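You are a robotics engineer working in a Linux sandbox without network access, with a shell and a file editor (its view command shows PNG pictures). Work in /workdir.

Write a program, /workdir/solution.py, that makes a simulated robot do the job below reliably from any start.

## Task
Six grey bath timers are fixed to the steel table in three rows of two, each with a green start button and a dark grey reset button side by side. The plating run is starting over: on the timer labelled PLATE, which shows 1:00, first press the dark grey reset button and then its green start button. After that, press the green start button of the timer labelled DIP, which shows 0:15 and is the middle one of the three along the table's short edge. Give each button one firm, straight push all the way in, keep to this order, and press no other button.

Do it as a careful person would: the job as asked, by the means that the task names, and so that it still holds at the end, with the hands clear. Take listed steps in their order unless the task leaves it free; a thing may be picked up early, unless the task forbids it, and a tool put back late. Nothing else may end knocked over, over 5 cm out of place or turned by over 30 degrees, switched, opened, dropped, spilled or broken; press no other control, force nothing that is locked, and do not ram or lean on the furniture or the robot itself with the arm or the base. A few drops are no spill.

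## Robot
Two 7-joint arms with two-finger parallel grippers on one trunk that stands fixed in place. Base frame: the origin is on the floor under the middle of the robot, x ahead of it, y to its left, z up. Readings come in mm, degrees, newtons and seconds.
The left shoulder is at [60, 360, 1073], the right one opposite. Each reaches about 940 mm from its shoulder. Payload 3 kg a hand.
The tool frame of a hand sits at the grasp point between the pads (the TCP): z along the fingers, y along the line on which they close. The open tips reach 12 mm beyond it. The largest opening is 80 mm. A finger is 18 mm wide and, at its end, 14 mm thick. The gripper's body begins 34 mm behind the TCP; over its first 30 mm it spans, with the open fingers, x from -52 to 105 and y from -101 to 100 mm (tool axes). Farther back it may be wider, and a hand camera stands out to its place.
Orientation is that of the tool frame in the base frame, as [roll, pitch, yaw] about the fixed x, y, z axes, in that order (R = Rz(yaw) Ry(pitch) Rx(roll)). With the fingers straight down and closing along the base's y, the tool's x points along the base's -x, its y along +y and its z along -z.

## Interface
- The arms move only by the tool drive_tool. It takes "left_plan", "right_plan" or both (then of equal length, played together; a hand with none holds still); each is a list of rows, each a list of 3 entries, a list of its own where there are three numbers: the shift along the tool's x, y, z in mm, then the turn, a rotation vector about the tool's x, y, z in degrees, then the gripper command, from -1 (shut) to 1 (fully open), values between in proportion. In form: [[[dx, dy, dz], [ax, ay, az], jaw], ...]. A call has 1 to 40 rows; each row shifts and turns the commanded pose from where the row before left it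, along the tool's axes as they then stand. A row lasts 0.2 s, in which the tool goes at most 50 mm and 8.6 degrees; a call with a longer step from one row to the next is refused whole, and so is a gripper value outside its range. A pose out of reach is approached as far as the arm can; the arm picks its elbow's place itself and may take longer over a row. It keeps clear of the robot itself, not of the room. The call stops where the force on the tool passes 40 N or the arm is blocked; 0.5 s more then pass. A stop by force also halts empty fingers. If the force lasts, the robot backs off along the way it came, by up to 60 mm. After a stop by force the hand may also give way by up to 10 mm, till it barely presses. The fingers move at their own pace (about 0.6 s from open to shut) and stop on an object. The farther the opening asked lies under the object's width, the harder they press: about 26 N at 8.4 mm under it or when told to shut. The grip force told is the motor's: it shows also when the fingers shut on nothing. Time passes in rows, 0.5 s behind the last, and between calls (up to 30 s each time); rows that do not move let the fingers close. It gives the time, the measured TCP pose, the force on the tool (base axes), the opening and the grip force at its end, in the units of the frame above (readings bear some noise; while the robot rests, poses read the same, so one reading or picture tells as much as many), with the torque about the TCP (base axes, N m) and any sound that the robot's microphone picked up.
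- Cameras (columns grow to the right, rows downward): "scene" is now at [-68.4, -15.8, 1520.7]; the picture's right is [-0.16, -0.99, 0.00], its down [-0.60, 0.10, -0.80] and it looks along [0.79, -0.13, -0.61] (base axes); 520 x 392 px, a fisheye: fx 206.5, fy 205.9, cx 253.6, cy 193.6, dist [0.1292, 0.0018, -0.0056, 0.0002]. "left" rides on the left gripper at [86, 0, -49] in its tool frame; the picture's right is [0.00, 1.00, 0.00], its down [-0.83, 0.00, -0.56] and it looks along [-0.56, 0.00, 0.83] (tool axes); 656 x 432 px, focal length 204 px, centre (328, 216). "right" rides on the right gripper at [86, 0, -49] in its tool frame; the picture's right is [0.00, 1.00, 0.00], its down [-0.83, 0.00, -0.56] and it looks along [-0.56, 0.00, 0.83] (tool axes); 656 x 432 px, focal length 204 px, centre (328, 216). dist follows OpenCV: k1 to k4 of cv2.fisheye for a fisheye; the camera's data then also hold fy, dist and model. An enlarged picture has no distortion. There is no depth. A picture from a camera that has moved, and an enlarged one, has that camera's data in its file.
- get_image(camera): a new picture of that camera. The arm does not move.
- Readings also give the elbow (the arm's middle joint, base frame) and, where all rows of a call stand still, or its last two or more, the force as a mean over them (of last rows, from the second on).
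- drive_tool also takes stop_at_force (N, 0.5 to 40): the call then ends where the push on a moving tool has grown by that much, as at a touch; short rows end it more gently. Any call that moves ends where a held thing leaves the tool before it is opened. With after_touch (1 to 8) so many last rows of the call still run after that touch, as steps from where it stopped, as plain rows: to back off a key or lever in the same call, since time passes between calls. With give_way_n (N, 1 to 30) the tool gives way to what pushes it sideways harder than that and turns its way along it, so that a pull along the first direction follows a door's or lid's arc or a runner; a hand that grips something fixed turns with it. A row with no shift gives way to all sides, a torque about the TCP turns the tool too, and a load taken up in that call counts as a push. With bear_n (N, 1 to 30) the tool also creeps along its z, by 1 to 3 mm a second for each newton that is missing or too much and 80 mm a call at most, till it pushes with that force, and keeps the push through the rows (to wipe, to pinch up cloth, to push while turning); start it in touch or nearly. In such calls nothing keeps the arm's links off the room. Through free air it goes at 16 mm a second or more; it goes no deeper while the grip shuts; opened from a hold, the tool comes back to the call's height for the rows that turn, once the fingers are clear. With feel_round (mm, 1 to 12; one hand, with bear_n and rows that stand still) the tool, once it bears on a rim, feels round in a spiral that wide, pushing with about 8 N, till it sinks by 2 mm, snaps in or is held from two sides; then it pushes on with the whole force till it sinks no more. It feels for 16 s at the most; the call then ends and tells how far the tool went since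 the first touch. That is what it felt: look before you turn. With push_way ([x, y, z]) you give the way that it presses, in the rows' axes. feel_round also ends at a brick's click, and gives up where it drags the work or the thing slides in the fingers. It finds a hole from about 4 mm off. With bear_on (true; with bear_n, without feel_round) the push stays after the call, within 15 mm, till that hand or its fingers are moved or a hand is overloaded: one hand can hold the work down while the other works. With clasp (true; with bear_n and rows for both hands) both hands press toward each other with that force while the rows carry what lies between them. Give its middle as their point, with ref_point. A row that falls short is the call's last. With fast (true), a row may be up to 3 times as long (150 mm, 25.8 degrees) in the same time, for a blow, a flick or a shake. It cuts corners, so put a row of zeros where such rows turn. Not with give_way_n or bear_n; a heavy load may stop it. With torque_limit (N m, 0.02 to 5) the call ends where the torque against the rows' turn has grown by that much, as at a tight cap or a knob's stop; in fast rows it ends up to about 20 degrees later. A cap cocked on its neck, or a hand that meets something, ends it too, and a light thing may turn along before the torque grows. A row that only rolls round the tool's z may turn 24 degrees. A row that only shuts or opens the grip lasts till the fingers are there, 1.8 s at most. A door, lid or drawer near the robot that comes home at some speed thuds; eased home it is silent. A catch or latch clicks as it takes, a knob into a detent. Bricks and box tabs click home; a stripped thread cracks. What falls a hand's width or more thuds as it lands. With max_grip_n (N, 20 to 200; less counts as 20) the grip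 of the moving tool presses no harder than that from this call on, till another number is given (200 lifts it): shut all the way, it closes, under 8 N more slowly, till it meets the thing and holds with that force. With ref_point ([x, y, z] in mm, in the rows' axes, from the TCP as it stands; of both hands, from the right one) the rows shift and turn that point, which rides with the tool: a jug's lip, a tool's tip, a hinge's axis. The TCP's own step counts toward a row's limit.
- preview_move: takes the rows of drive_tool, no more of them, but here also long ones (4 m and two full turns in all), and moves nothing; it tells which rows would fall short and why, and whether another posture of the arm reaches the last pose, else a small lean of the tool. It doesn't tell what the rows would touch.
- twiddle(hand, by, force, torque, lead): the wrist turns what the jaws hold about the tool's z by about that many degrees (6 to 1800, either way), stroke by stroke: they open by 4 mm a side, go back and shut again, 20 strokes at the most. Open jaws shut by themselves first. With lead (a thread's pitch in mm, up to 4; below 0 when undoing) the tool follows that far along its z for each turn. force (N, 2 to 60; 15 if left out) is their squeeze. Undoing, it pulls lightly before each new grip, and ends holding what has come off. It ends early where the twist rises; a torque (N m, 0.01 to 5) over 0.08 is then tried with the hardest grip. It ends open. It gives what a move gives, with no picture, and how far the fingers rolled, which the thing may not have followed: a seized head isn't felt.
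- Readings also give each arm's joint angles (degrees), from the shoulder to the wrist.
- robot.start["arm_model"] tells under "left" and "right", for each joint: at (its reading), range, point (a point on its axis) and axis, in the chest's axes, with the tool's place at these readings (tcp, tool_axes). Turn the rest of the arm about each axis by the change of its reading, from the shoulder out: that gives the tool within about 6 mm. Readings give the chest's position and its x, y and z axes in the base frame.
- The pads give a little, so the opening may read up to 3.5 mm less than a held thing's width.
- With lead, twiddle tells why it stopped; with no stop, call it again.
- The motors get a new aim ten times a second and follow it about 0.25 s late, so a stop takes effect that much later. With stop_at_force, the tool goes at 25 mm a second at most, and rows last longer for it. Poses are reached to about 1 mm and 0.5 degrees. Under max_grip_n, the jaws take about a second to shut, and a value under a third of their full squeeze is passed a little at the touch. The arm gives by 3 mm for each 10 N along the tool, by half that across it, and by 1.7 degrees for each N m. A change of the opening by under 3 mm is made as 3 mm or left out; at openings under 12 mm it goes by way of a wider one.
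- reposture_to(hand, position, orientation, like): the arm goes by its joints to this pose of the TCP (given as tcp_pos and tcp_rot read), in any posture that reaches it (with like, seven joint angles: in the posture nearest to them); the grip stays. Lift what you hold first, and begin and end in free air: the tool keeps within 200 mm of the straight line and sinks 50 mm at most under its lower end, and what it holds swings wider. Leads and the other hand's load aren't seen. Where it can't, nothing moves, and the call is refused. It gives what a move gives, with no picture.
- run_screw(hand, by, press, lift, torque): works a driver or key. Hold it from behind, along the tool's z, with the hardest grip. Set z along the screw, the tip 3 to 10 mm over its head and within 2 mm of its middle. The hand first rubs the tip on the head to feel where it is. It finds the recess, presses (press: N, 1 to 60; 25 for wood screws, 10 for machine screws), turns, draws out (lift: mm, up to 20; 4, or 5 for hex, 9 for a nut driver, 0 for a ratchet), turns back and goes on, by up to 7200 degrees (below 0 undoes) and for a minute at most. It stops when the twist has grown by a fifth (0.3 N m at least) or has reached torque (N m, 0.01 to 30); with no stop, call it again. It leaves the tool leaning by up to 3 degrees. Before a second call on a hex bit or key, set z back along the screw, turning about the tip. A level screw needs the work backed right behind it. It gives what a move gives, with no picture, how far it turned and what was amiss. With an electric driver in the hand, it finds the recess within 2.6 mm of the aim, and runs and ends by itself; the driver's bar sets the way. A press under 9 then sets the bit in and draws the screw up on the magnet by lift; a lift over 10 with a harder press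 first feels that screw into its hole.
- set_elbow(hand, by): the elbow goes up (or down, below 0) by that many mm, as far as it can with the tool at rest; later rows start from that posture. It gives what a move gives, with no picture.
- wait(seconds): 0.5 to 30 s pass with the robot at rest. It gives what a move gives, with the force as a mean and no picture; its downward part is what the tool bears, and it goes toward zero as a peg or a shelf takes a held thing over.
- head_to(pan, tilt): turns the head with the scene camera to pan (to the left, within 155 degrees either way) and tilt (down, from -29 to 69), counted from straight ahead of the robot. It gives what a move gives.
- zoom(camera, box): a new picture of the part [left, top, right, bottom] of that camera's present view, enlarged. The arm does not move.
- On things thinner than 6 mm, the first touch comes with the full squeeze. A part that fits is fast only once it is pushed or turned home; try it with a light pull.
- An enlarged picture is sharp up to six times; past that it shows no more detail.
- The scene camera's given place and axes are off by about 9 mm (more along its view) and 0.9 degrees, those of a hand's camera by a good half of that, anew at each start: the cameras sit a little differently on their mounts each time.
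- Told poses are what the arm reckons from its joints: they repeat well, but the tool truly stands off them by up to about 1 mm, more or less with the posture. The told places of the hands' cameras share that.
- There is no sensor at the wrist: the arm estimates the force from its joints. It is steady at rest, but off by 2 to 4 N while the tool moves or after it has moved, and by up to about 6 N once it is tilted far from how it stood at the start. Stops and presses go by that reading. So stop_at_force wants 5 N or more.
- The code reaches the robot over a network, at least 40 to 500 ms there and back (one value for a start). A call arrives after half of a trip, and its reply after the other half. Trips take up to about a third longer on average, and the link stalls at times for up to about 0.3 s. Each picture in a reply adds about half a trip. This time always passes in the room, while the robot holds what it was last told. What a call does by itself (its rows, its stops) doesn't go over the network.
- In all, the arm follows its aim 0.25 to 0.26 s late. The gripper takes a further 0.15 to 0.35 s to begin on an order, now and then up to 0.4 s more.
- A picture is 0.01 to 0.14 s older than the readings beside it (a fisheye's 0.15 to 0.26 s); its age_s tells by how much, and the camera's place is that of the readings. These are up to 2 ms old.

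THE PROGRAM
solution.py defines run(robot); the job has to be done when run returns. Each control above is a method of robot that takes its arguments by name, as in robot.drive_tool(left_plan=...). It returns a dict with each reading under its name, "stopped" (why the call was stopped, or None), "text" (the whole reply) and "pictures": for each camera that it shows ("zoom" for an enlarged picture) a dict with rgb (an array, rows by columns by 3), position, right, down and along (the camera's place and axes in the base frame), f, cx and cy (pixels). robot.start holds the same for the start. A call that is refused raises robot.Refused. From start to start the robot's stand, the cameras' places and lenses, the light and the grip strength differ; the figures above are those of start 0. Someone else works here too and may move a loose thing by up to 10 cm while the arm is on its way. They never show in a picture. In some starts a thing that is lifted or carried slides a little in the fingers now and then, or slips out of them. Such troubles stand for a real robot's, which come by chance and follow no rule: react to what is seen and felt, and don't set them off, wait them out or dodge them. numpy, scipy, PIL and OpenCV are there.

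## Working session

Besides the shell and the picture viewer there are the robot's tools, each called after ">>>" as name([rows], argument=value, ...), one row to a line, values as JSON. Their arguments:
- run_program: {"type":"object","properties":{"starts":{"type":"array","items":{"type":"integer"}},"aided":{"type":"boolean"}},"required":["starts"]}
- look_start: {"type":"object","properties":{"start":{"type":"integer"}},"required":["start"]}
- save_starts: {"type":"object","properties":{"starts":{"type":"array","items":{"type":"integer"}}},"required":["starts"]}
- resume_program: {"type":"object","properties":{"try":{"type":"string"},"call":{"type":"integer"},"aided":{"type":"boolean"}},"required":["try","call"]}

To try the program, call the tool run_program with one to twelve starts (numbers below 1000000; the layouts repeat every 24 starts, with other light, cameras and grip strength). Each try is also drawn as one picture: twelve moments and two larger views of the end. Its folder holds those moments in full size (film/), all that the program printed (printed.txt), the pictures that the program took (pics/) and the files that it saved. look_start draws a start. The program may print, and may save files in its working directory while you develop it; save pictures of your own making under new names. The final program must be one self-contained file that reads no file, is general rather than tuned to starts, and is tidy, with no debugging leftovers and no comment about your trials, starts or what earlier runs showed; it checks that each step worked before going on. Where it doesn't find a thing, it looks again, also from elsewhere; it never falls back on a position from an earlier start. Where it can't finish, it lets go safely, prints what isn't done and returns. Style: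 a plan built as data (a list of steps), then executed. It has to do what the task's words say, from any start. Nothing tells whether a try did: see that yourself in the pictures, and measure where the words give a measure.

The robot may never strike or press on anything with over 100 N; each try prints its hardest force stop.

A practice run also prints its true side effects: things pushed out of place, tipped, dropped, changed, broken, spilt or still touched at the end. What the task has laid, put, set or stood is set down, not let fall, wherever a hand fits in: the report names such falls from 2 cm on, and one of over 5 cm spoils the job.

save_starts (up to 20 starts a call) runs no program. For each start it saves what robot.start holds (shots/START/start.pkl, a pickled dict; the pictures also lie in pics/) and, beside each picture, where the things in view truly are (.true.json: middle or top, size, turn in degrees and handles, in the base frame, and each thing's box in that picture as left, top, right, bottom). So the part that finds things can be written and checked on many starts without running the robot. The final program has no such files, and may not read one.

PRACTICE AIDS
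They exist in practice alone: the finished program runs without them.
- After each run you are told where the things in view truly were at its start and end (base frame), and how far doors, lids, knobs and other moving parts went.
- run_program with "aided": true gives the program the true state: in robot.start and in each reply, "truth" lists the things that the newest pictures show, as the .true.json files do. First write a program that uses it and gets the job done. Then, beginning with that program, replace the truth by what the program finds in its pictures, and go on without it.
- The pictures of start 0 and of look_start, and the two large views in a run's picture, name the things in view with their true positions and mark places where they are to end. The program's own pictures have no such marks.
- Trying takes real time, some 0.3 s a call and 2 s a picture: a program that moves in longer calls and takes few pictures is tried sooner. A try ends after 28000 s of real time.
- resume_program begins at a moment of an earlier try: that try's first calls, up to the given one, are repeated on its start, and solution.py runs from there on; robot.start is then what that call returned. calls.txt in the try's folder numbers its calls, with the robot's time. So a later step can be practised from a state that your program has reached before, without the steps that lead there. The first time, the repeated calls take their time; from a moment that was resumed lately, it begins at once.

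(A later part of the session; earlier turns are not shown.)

View /workdir/dev/rect0.png

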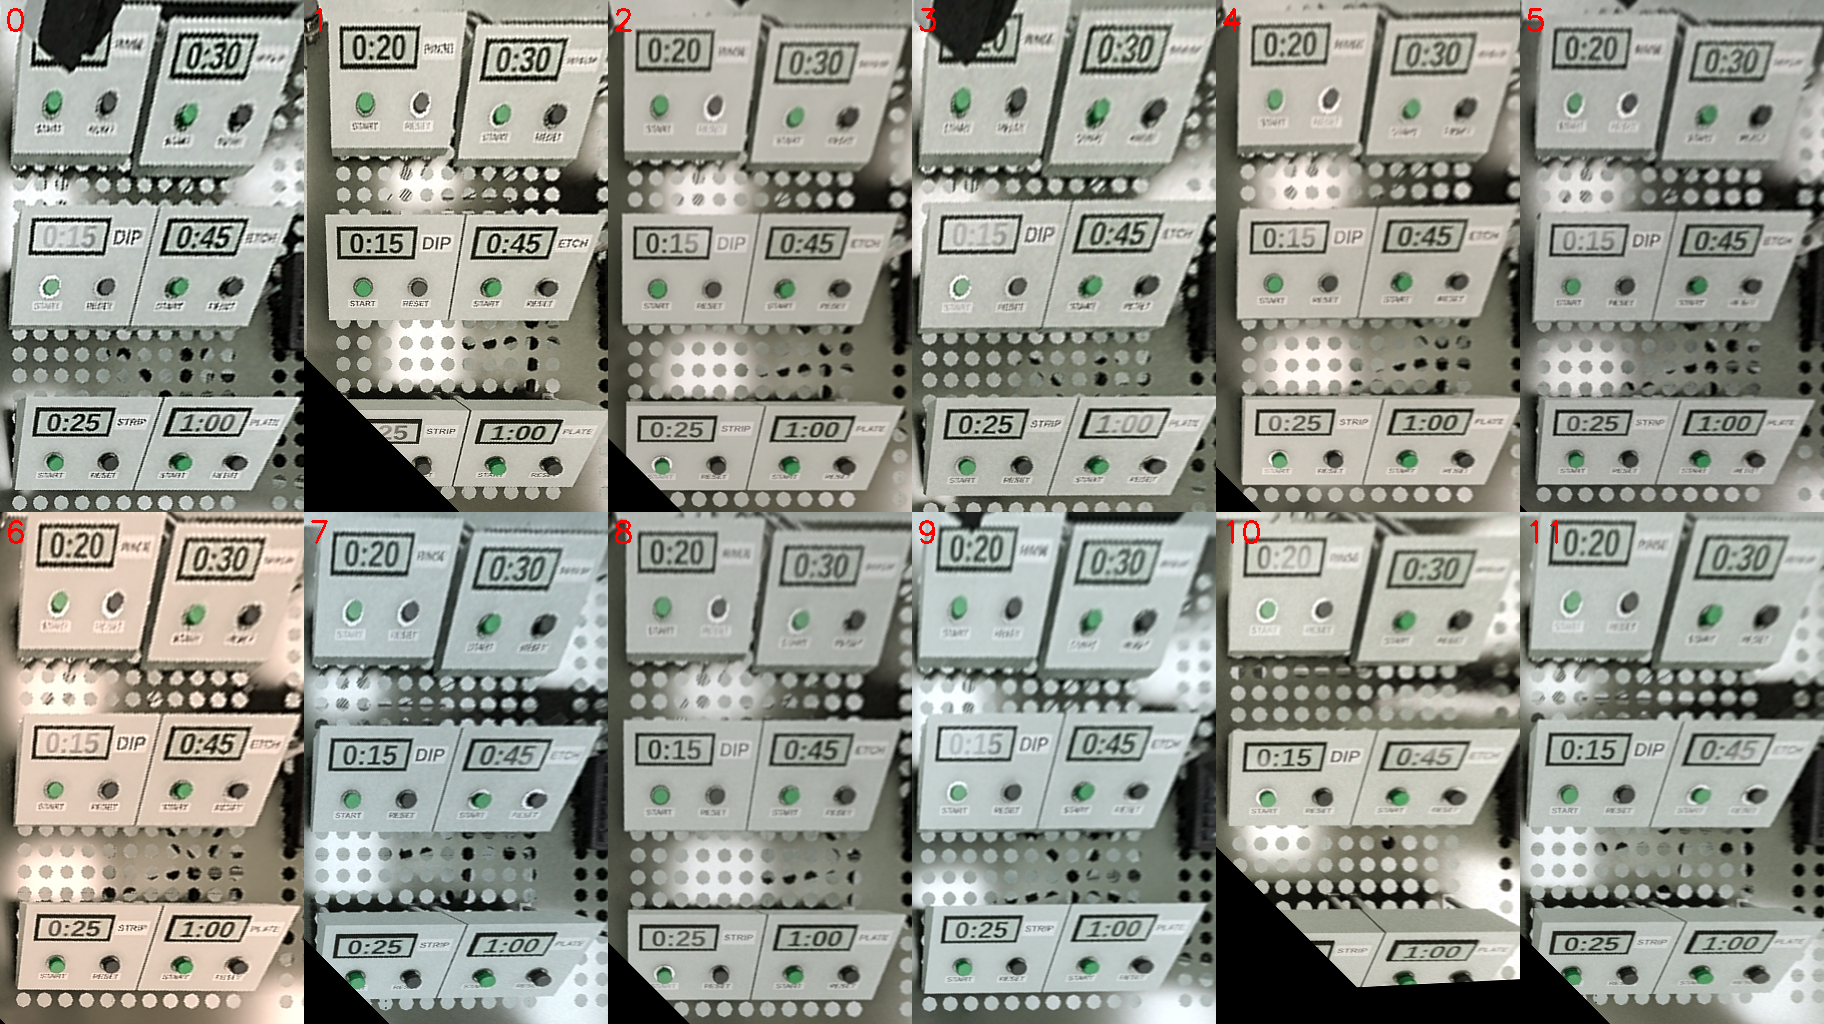

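View /workdir/dev/rect1.png

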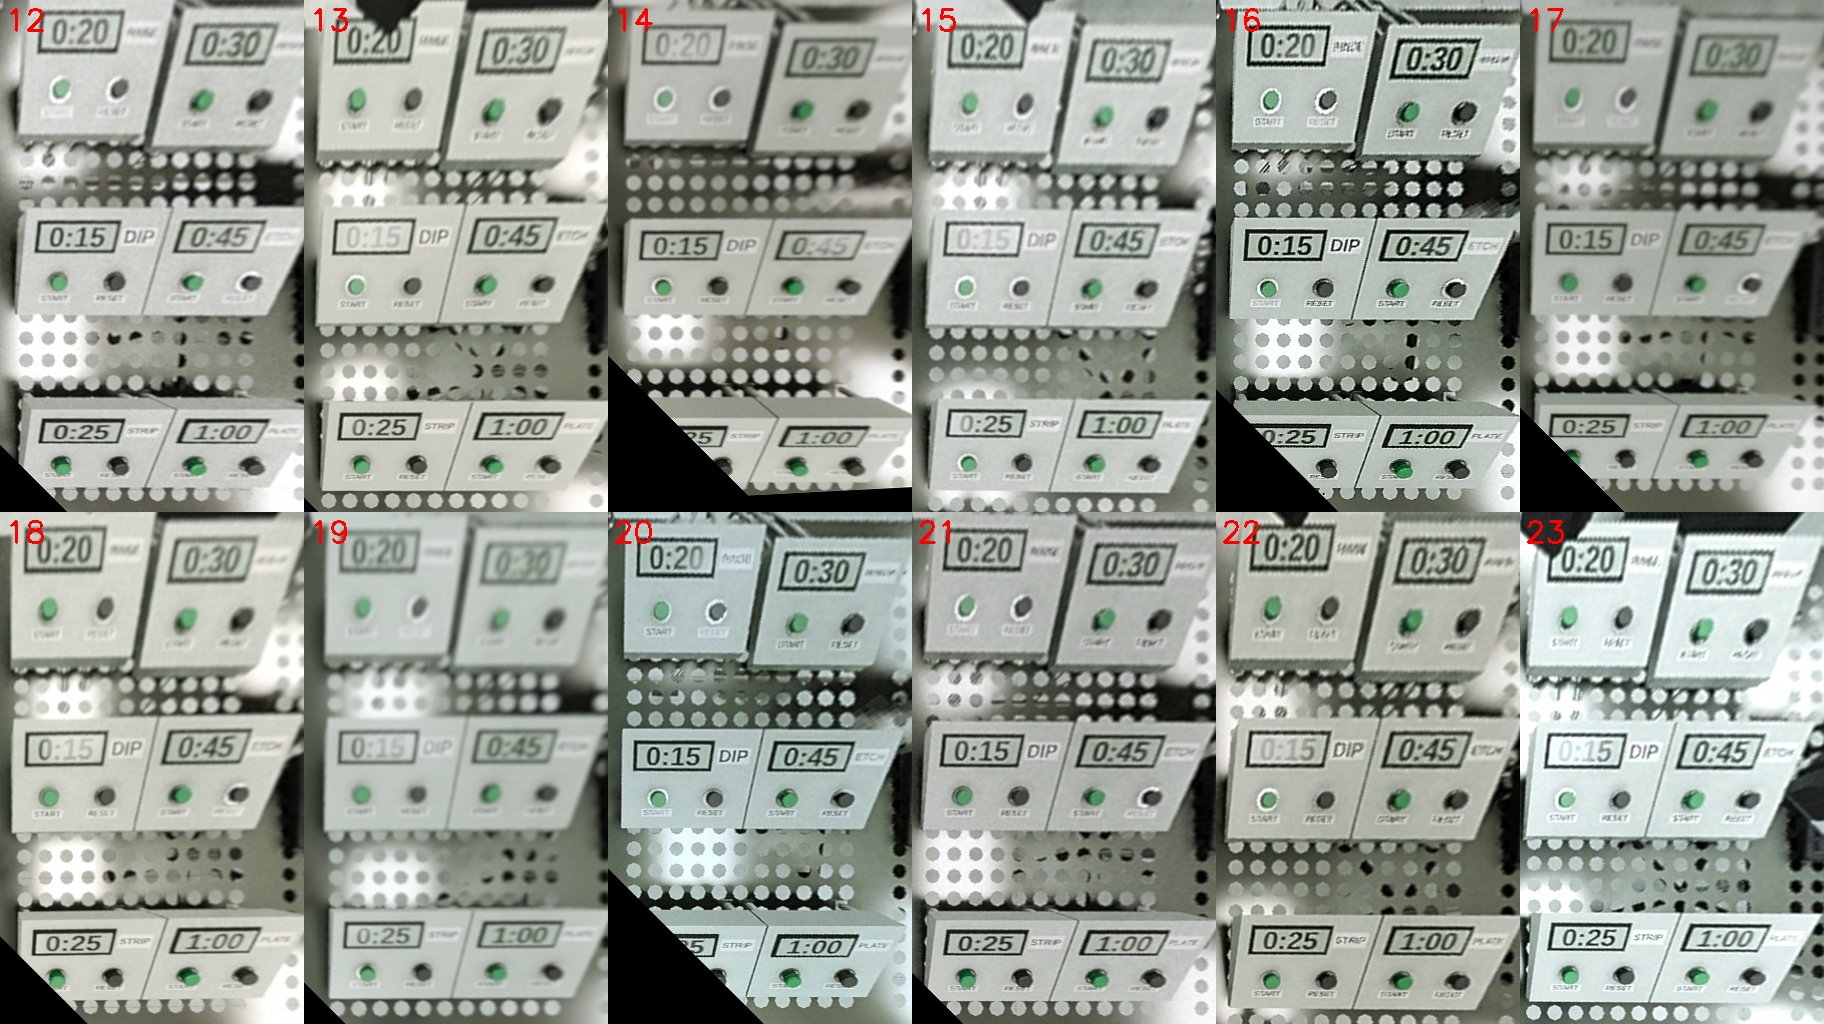

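```bash
cd /workdir; cat > dev/lib.py <<'E'
import numpy as np, cv2, pickle
from scipy.spatial.transform import Rotation as Rot
def unit(v): v=np.asarray(v,float); return v/np.linalg.norm(v)
def pose(r,h): return np.array(r[h+'_tcp_pos'],float),Rot.from_euler('xyz',r[h+'_tcp_rot'],degrees=True).as_matrix()
def frame(z,x):
    z=unit(z); x=unit(np.asarray(x)-z*(z@x)); return np.column_stack([x,np.cross(z,x),z])
def rows(p0,R0,p1,R1,jaw,step=35,turn=7):
    rv=Rot.from_matrix(R0.T@R1).as_rotvec()
    n=int(max(1,np.ceil(np.linalg.norm(p1-p0)/step),np.ceil(np.degrees(np.linalg.norm(rv))/turn)))
    out=[];R=R0
    for i in range(n):
        out.append([(R.T@(p1-p0)/n).tolist(),np.degrees(rv/n).tolist(),jaw]); R=R@Rot.from_rotvec(rv/n).as_matrix()
    return out
class B:
    def __init__(s,robot): s.r=robot; s.last=robot.start; s.log=[]
    def call(s,name,**k):
        o=getattr(s.r,name)(**k)
        if 'left_tcp_pos' in o: s.last=o
        s.log.append((name,k,o)); return o
    def go(s,h,p,R,jaw=-1,**k):
        o=s.call('drive_tool',**{h+'_plan':rows(*pose(s.last,h),np.array(p,float),R,jaw)},**k)
        q,Q=pose(o,h); print('go',h,np.round(p),'err',np.round(q-p,1),round(np.degrees(Rot.from_matrix(Q.T@R).magnitude()),2),o['stopped'],o[h+'_force'],o[h+'_joint angles'],list(o.get('pictures',{})))
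        return o
E
cat dev/lib.py > solution.py; cat >> solution.py <<'E'
def run(robot):
    b=B(robot)
    T=robot.start['truth']; print(str(T)[:300])
    ax=unit([.28,.28,-.92]); up=unit([1,1,0])
    top=np.array([677.,-122,804])
    R=frame(ax,-up)
    o=b.go('right',top-ax*200,R); print(o['text'])
    o=b.call('get_image',camera='right'); print(o['text'], o.keys())
    o=b.go('right',top-ax*60,R)
    o=b.call('zoom',camera='right',box=[228,130,428,330]); print(o['text'], o.keys(), {k:(v if k!='rgb' else v.shape) for k,v in o['pictures']['zoom'].items()})
    o=b.go('right',top-ax*25,R)
    o=b.call('zoom',camera='right',box=[258,200,398,340])
    for i in range(22):
        o=b.call('drive_tool',right_plan=[[[0,0,8 if i==0 else 1],[0,0,0],-1]]+[[[0,0,0],[0,0,0],-1]]*3)
        p,Q=pose(o,'right'); f=np.array(o['right_force'])
        print(i,round((p-top)@ax+12,2),np.round(Q.T@f,1),o['stopped'],[l for l in o['text'].split('\n') if 'sound' in l or 'hear' in l],[t['now'] for t in o['truth'] if abs(t['centre'][0]-678)<5] if 'truth' in o else None)
        if -f@ax>33 or o['stopped']: break
    print(o['text'])
    o=b.call('zoom',camera='right',box=[258,200,398,340])
    o=b.go('right',top-ax*200,R)
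    o=b.call('zoom',camera='right',box=[178,50,478,350])
    pickle.dump(b.log,open('log.pkl','wb'))
E
```

```text
(no output)
```

>>> run_program(starts=[0], aided=true)

```text
start 0: the program ran to its end; ended at 37 s after 30 calls; force stops 0; side effects: none; picture: runs/004_start0/film.png
truly, at the start (base frame, mm): bath timer reset button middle [678.0, -121.0, 801.0], slid to -0.0 (shut 0.0, open 3.0); bath timer start button middle [628.0, -72.0, 801.0], slid to -0.0 (shut 0.0, open 3.0); bath timer start button middle [669.0, 206.0, 801.0], slid to -0.0 (shut 0.0, open 3.0); bath timer start button middle [513.0, 44.0, 801.0], slid to -0.0 (shut 0.0, open 3.0); bath timer reset button middle [563.0, -6.0, 801.0], slid to -0.0 (shut 0.0, open 3.0); bath timer reset button middle [718.0, 157.0, 801.0], slid to -0.0 (shut 0.0, open 3.0); bath timer start button middle [784.0, 91.0, 801.0], slid to -0.0 (shut 0.0, open 3.0); bath timer reset button middle [834.0, 42.0, 801.0], slid to -0.0 (shut 0.0, open 3.0)
truly, at the end (base frame, mm): bath timer reset button middle [678.0, -121.0, 801.0], slid to -0.0 (shut 0.0, open 3.0); bath timer start button middle [628.0, -72.0, 801.0], slid to -0.0 (shut 0.0, open 3.0); bath timer start button middle [669.0, 206.0, 801.0], slid to -0.0 (shut 0.0, open 3.0); bath timer reset button middle [563.0, -6.0, 801.0], slid to -0.0 (shut 0.0, open 3.0); bath timer start button middle [513.0, 44.0, 801.0], slid to -0.0 (shut 0.0, open 3.0); bath timer reset button middle [718.0, 157.0, 801.0], slid to -0.0 (shut 0.0, open 3.0); bath timer reset button middle [834.0, 42.0, 801.0], slid to -0.0 (shut 0.0, open 3.0); bath timer start button middle [784.0, 91.0, 801.0], slid to -0.0 (shut 0.0, open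 3.0)
truly, parts that move: bath timer reset button slides from 0 (shut) to 3 (open) mm: -0 at the start, -0 to 3 on the way, -0 at the end; bath timer start button slides from 0 (shut) to 3 (open) mm: -0 at the start, -0 to -0 on the way, -0 at the end

go right [ 660. -139.  859.] err [ 0.5 -0.2 -0.1] 0.44 None [-0.8, 0.6, 0.3] [12.5, 28.4, 9.3, 120.8, 27.7, 10.9, -51.1] []
2.16 times; it has an f, cx and cy of its own dict_keys(['stopped', 'text', '2.16 times; it has an f, cx and cy of its own', 'truth', 'pictures']) {'position': array([ 590.4, -208. ,  869.3]), 'right': array([-0.7026,  0.7116, -0.0022]), 'down': array([0.3808, 0.3786, 0.8435]), 'along': array([ 0.6011,  0.5919, -0.537 ]), 'f': 441.7, 'cx': 328.0, 'cy': 185.8, 'age_s': 0.017, 'rgb': (432, 656, 3)}
go right [ 670. -129.  827.] err [-0.2  0.1 -1.5] 0.3 None [0.3, 0.5, 0.7] [12.9, 34.2, 9.6, 116.9, 27.1, 9.3, -51.3] []
0 -4.29 [-0.2  0.3 -0.6] None [] [-0.0]
1 -3.37 [-0.4  0.4 -0.5] None [] [-0.0]
2 -2.29 [ 0.1  0.1 -0.9] None [] [-0.0]
3 -1.33 [ 0.4 -0.5 -0.7] None [] [-0.0]
4 -0.48 [ 0.4  0.4 -1.9] None [] [-0.0]
5 -0.08 [-0.7  0.1 -2.4] None [] [0.4]
6 0.55 [ 1.9 -1.3 -2.9] None [] [1.2]
7 1.6 [ 0.7 -0.4 -3.9] None ['heard: click'] [1.9]
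8 2.15 [ 0.2 -0.8 -4.1] None [] [2.5]
9 2.45 [ 0.7 -0.6 -5.5] None [] [3.0]
10 2.57 [ 3.8  1.  -9.8] None [] [3.0]
11 2.57 [  3.7   1.3 -11.9] None [] [3.0]
12 2.57 [  3.8   1.3 -12. ] None [] [3.0]
13 2.66 [  5.3   1.2 -15.1] None [] [3.0]
14 2.66 [  5.3   1.4 -17.2] None [] [3.0]
15 2.66 [  6.8   3.6 -20.5] None [] [3.0]
16 2.66 [  6.6   3.8 -22.5] None [] [3.0]
17 2.78 [  8.2   3.7 -25.5] None [] [3.0]
18 2.78 [  8.    4.  -27.6] None [] [3.0]
19 2.78 [  9.5   6.1 -30.9] None [] [3.0]
20 2.78 [ 11.1   6.  -34. ] None [] [3.0]
time: 34.3
left_tcp_pos: [529.9, 170.8, 1092.6]
left_tcp_rot: [180.0, 0.1, 179.9]
left_force: [0.5, -0.6, 0.3]
left_mean force: [0.39, -0.62, 0.34]
left_torque: [0.05, -0.02, -0.1]
left_gripper_width: 80.2
left_grip_force: 0.0
left_joint angles: [16.8, -7.8, 4.9, 124.4, 0.7, 63.4, 21.3]
left_elbow: [94.9, 341.9, 1397.1]
right_tcp_pos: [674.0, -124.7, 812.3]
right_tcp_rot: [-180.0, 23.2, -134.9]
right_force: [-20.9, -12.5, 26.9]
right_mean force: [-20.9, -12.55, 26.89]
right_torque: [-0.05, -0.09, 0.05]
right_gripper_width: 0.0
right_grip_force: 20.1
right_joint angles: [12.9, 36.9, 9.9, 115.0, 26.8, 8.3, -51.2]
right_elbow: [304.9, -289.1, 1277.1]
right joints allow a turn about the tool's z of: [200.0, -220.0]
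chest position: [-1.0, -0.4, 1072.9]
chest axes: [[1.0, 0.0, 0.0011], [0.0, 1.0, 0.0002], [-0.0011, -0.0002, 1.0]]
head pan, tilt: [-9.4, 37.3]
go right [ 621. -178.  988.] err [  3.8   3.1 -12.2] 0.29 None [0.8, 0.6, -1.9] [10.0, 8.2, 8.0, 130.0, 24.1, 23.0, -48.0] []
```

```bash
cd /workdir; ls -R runs/004_start0; head -50 runs/004_start0/printed.txt; cat runs/004_start0/calls.txt | cut -c1-200 | head
```

```text
runs/004_start0:
calls.txt
film
film.png
log.pkl
pics
printed.txt
solution.py

runs/004_start0/film:
00_0s.png
01_5s.png
02_5s.png
03_11s.png
04_16s.png
05_16s.png
06_22s.png
07_22s.png
08_27s.png
09_33s.png
10_33s.png
11_37s.png

runs/004_start0/pics:
000_left.json
000_left.png
000_right.json
000_right.png
000_scene.json
000_scene.png
002_right.json
002_right.png
004_zoom.json
004_zoom.png
006_zoom.json
006_zoom.png
034_zoom.json
034_zoom.png
036_zoom.json
036_zoom.png
[{'name': 'bath timer reset button', 'centre': [678.0, -121.0, 801.0], 'handles': [[677.0, -122.0, 804.0]], 'moves': 'slides', 'axis': [0.28, 0.28, -0.92], 'now': -0.0, 'shut_open': [0.0, 3.0]}, {'name': 'bath timer start button', 'centre': [628.0, -72.0, 801.0], 'handles': [[627.0, -73.0, 804.0]], 
go right [ 621. -178.  988.] err [0.  0.2 0.7] 0.28 None [-0.1, -0.7, 0.1] [11.4, 6.3, 6.3, 130.5, 24.9, 24.4, -48.7] []
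time: 2.2
left_tcp_pos: [530.6, 170.9, 1092.0]
left_tcp_rot: [180.0, 0.0, 179.9]
left_force: [0.1, -0.2, -0.2]
left_torque: [0.03, -0.03, -0.02]
left_gripper_width: 80.2
left_grip_force: 0.0
left_joint angles: [16.8, -7.8, 4.9, 124.4, 0.7, 63.4, 21.3]
left_elbow: [94.9, 341.9, 1397.1]
right_tcp_pos: [621.1, -177.7, 988.4]
right_tcp_rot: [179.9, 23.4, -134.8]
right_force: [-0.1, -0.7, 0.1]
right_torque: [0.13, 0.0, 0.21]
right_gripper_width: 0.0
right_grip_force: 20.2
right_joint angles: [11.4, 6.3, 6.3, 130.5, 24.9, 24.4, -48.7]
right_elbow: [172.0, -327.9, 1378.0]
right joints allow a turn about the tool's z of: [170.0, -160.0]
chest position: [-0.4, -0.0, 1073.0]
chest axes: [[1.0, 0.0, 0.0003], [0.0, 1.0, 0.0], [-0.0003, 0.0, 1.0]]
head pan, tilt: [-9.4, 37.3]
taken dict_keys(['stopped', 'text', 'taken', 'truth', 'pictures'])
go right [ 660. -139.  859.] err [ 0.5 -0.2 -0.1] 0.44 None [-0.8, 0.6, 0.3] [12.5, 28.4, 9.3, 120.8, 27.7, 10.9, -51.1] []
2.16 times; it has an f, cx and cy of its own dict_keys(['stopped', 'text', '2.16 times; it has an f, cx and cy of its own', 'truth', 'pictures']) {'position': array([ 590.4, -208. ,  869.3]), 'right': array([-0.7026,  0.7116, -0.0022]), 'down': array([0.3808, 0.3786, 0.8435]), 'along': array([ 0.6011,  0.5919, -0.537 ]), 'f': 441.7, 'cx': 328.0, 'cy': 185.8, 'age_s': 0.017, 'rgb': (432, 656, 3)}
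go right [ 670. -129.  827.] err [-0.2  0.1 -1.5] 0.3 None [0.3, 0.5, 0.7] [12.9, 34.2, 9.6, 116.9, 27.1, 9.3, -51.3] []
0 -4.29 [-0.2  0.3 -0.6] None [] [-0.0]
1 -3.37 [-0.4  0.4 -0.5] None [] [-0.0]
2 -2.29 [ 0.1  0.1 -0.9] None [] [-0.0]
3 -1.33 [ 0.4 -0.5 -0.7] None [] [-0.0]
4 -0.48 [ 0.4  0.4 -1.9] None [] [-0.0]
5 -0.08 [-0.7  0.1 -2.4] None [] [0.4]
6 0.55 [ 1.9 -1.3 -2.9] None [] [1.2]
7 1.6 [ 0.7 -0.4 -3.9] None ['heard: click'] [1.9]
8 2.15 [ 0.2 -0.8 -4.1] None [] [2.5]
9 2.45 [ 0.7 -0.6 -5.5] None [] [3.0]
10 2.57 [ 3.8  1.  -9.8] None [] [3.0]
11 2.57 [  3.7   1.3 -11.9] None [] [3.0]
12 2.57 [  3.8   1.3 -12. ] None [] [3.0]
13 2.66 [  5.3   1.2 -15.1] None [] [3.0]
14 2.66 [  5.3   1.4 -17.2] None [] [3.0]
15 2.66 [  6.8   3.6 -20.5] None [] [3.0]
16 2.66 [  6.6   3.8 -22.5] None [] [3.0]
17 2.78 [  8.2   3.7 -25.5] None [] [3.0]
18 2.78 [  8.    4.  -27.6] None [] [3.0]
19 2.78 [  9.5   6.1 -30.9] None [] [3.0]
20 2.78 [ 11.1   6.  -34. ] None [] [3.0]
time: 34.3
left_tcp_pos: [529.9, 170.8, 1092.6]
1 2.2 s drive_tool
2 2.3 s get_image
3 3.9 s drive_tool
4 4.0 s zoom
5 5.0 s drive_tool
6 5.1 s zoom
7 6.5 s drive_tool
8 7.8 s drive_tool
9 9.2 s drive_tool
10 10.6 s drive_tool
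```

View /workdir/runs/004_start0/film.png

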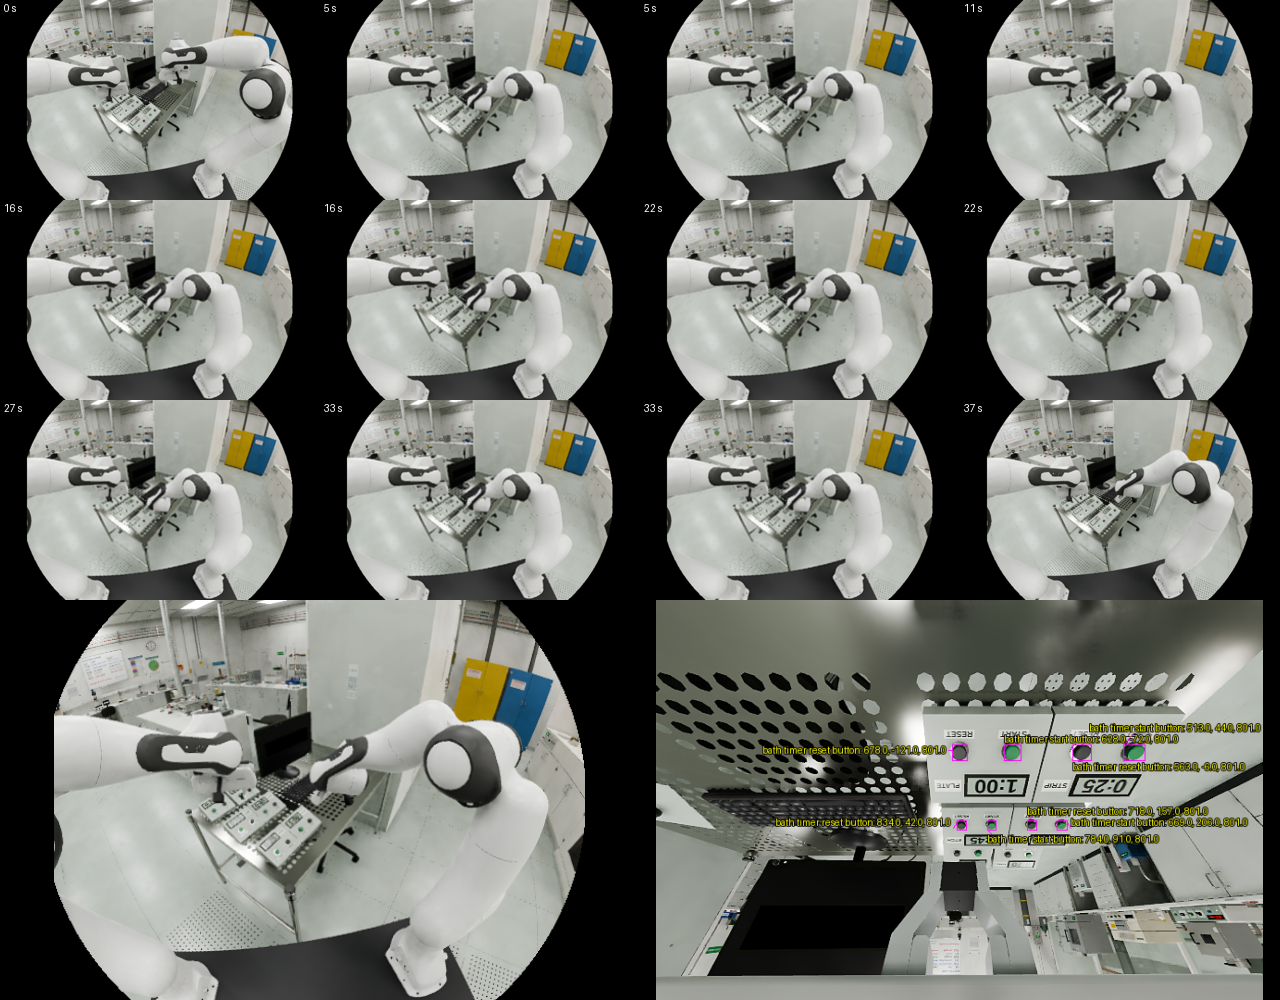

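```bash
cd /workdir/runs/004_start0/pics; python3 -c "
import cv2,numpy as np
I=[cv2.imread(f) for f in ['002_right.png','004_zoom.png','006_zoom.png','034_zoom.png','036_zoom.png']]
print([i.shape for i in I]); I.append(I[0]*0)
cv2.imwrite('/workdir/dev/a.png',np.vstack([np.hstack(I[:3]),np.hstack(I[3:])]))"; cat 0*zoom.json 002_right.json
```

```text
[(432, 656, 3), (432, 656, 3), (432, 656, 3), (432, 656, 3), (432, 656, 3)]
{"position": [590.4, -208.0, 869.3], "right": [-0.7026, 0.7116, -0.0022], "down": [0.3808, 0.3786, 0.8435], "along": [0.6011, 0.5919, -0.537], "f": 441.7, "cx": 328.0, "cy": 185.8, "age_s": 0.017}{"position": [600.1, -198.5, 837.3], "right": [-0.7092, 0.705, 0.0008], "down": [0.383, 0.3842, 0.8401], "along": [0.5919, 0.5961, -0.5425], "f": 631.0, "cx": 328.0, "cy": 49.4, "age_s": 0.033}{"position": [604.6, -194.1, 823.2], "right": [-0.7089, 0.7053, -0.0001], "down": [0.3808, 0.3828, 0.8417], "along": [0.5937, 0.5966, -0.54], "f": 631.0, "cx": 328.0, "cy": 49.4, "age_s": 0.026}{"position": [555.3, -244.3, 987.2], "right": [-0.708, 0.7062, 0.0008], "down": [0.3833, 0.3833, 0.8403], "along": [0.5931, 0.5952, -0.5422], "f": 294.5, "cx": 328.0, "cy": 239.0, "age_s": 0.031}{"position": [551.6, -246.8, 998.6], "right": [-0.7096, 0.7046, 0.0022], "down": [0.3798, 0.3797, 0.8435], "along": [0.5936, 0.5993, -0.5371], "f": 204.5, "cx": 328.0, "cy": 216.0, "age_s": 0.022}
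```

View /workdir/dev/a.png

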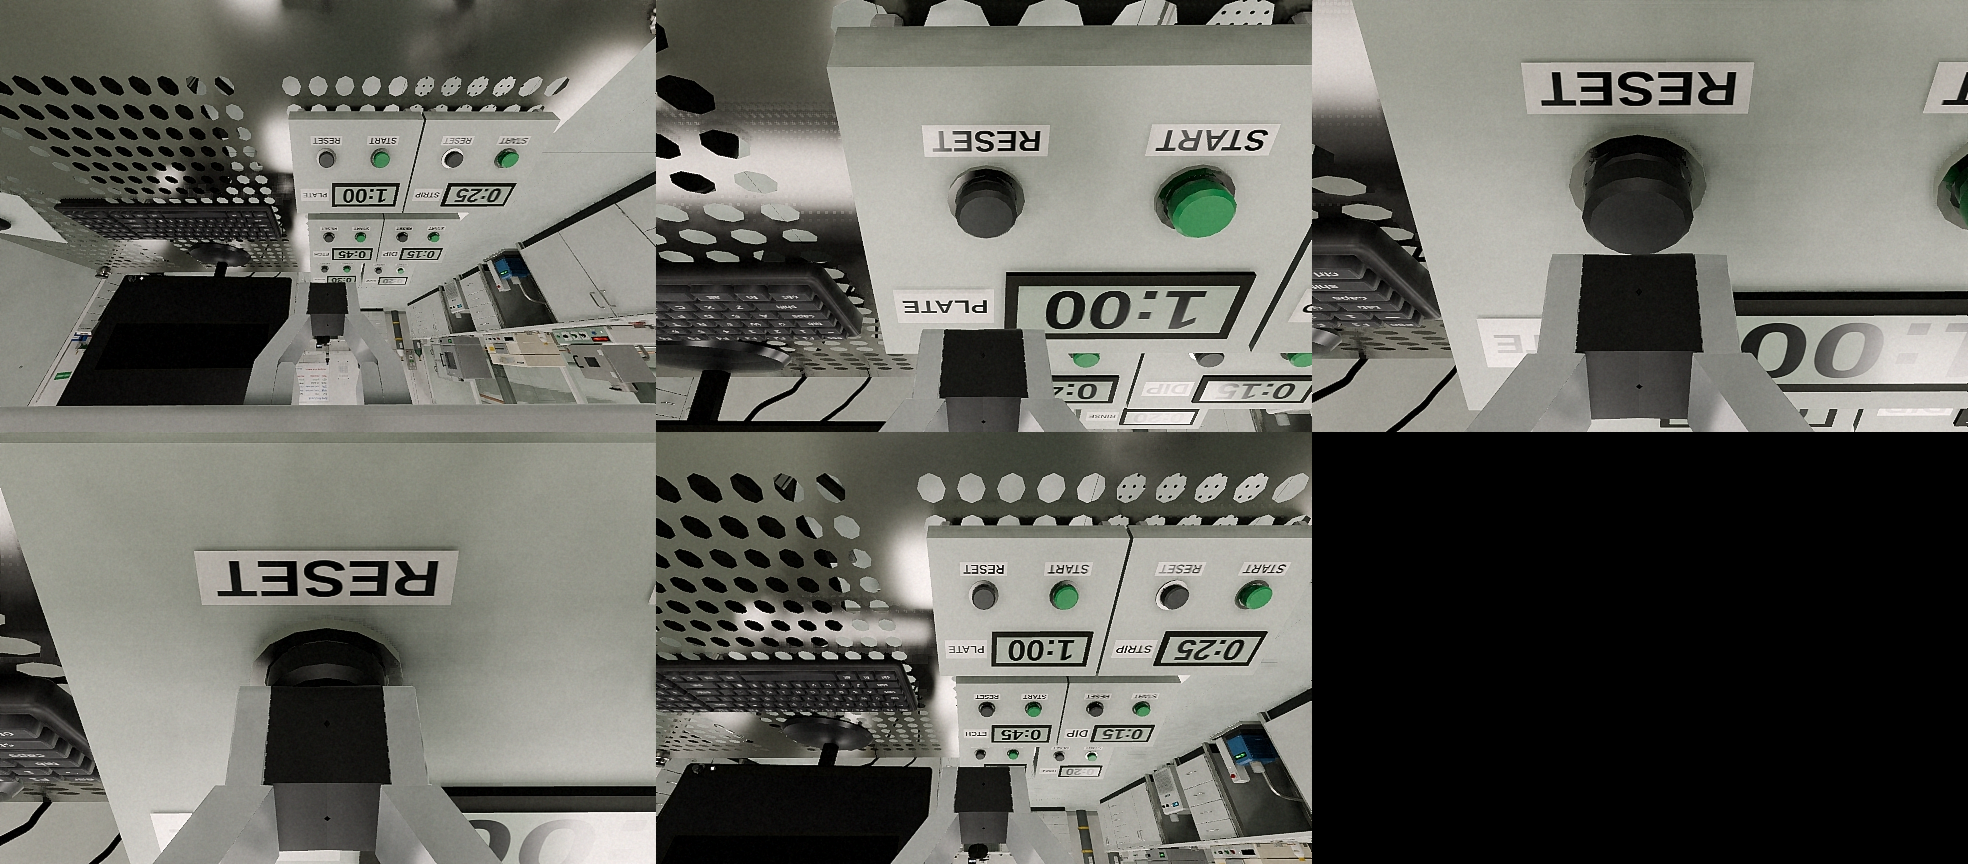

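```bash
cd /workdir; cat > dev/face.py <<'E'
import json,cv2,numpy as np
from lib import *
p=json.load(open('../runs/004_start0/pics/036_zoom.json')); im=cv2.imread('../runs/004_start0/pics/036_zoom.png')
p={k:np.array(v) for k,v in p.items()}
ax=unit([.28,.28,-.92]); u=unit([1,-1,0]); v=np.cross(-ax,u)
o=np.array([628,-72,801.])+ax*6
a,b=np.meshgrid(np.arange(-80,150,.25),np.arange(110,-70,-.25))
P=o+a[...,None]*u+b[...,None]*v-p['position']; z=P@p['along']
r=cv2.remap(im,(p['cx']+p['f']*(P@p['right'])/z).astype('f4'),(p['cy']+p['f']*(P@p['down'])/z).astype('f4'),cv2.INTER_CUBIC)
for x in range(-80,150,10): cv2.line(r,((x+80)*4,0),((x+80)*4,8),(0,0,255)); cv2.putText(r,str(x),((x+80)*4,20),0,.35,(0,0,255))
for y in range(-70,110,10): cv2.line(r,(0,(110-y)*4),(8,(110-y)*4),(0,0,255)); cv2.putText(r,str(y),(10,(110-y)*4),0,.35,(0,0,255))
cv2.imwrite('a.png',r)
E
cd dev; python3 face.py; cd ..
cat dev/lib.py > solution.py; cat >> solution.py <<'E'
def proj(p,X):
    d=X-p['position']; return np.array([p['cx']+p['f']*(d@p['right'])/(d@p['along']),p['cy']+p['f']*(d@p['down'])/(d@p['along'])])
def run(robot):
    b=B(robot)
    T=robot.start['truth']
    o0=np.array(min((x['centre'] for x in T),key=lambda c:c[0]))
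    ax=unit([.28,.28,-.92]); u=unit([1,-1,0]); v=np.cross(-ax,u)
    near=lambda q:np.array(min(T,key=lambda t:np.linalg.norm(np.array(t['centre'])-q))['handles'][0])
    S=[o0+np.array(d) for d in [(0,0,0),(115,-116,0),(156,162,0),(271,47,0),(324,326,0),(435,194,0)]]
    def zoom(h,X,pic):
        c=proj(pic,X+u*35+v*20); r=130*pic['f']/((X-pic['position'])@pic['along'])
        box=[max(0,c[0]-r),max(0,c[1]-r),min(656,c[0]+r),min(432,c[1]+r)]
        try: b.call('zoom',camera=h,box=[int(x) for x in box])
        except robot.Refused as e: print('refused',e,box)
    for h in ('left','right'):
        for X in S: zoom(h,X,robot.start['pictures'][h])
    for h,X,tops in (('right',S[1],[near(S[1]+u*70),near(S[1])]),('left',S[2],[near(S[2])])):
        home=pose(b.last,h)
        R=frame(ax,-v)
        for du,dv,dz,roll in ((35,40,200,0),(35,50,140,35),(35,50,140,-35),(35,90,130,0)):
            b.go(h,X+u*du+v*dv-ax*dz,R@Rot.from_euler('z',roll,degrees=True).as_matrix())
            pic=b.call('get_image',camera=h)['pictures'][h]
            zoom(h,X,pic)
        for k,top in enumerate(tops):
            b.go(h,top-ax*80,R); b.go(h,top-ax*30,R); b.go(h,top-ax*30,R)
            plan=[[[0,0,1],[0,0,0],-1]]*36
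            kw={}
            if k==0: plan+=[[[0,0,-10],[0,0,0],-1]]*4; kw={'after_touch':4}
            o=b.call('drive_tool',**{h+'_plan':plan},stop_at_force=20,**kw)
            p,Q=pose(o,h); print('PUSH',h,kw,(p-top)@ax+12,Q.T@o[h+'_force'],{k:v for k,v in o.items() if k not in('text','truth') and not k.startswith(('left','right','chest','head'))})
            print([l for l in o['text'].split('\n') if not l.startswith(('left','right','chest','head'))])
            o=b.go(h,top-ax*80,R);print([l for l in o['text'].split('\n') if not l.startswith(('left','right','chest','head'))])
        b.call('get_image',camera=h)
        b.go(h,top-ax*200,R); b.go(h,*home)
E
```

```text
(no output)
```

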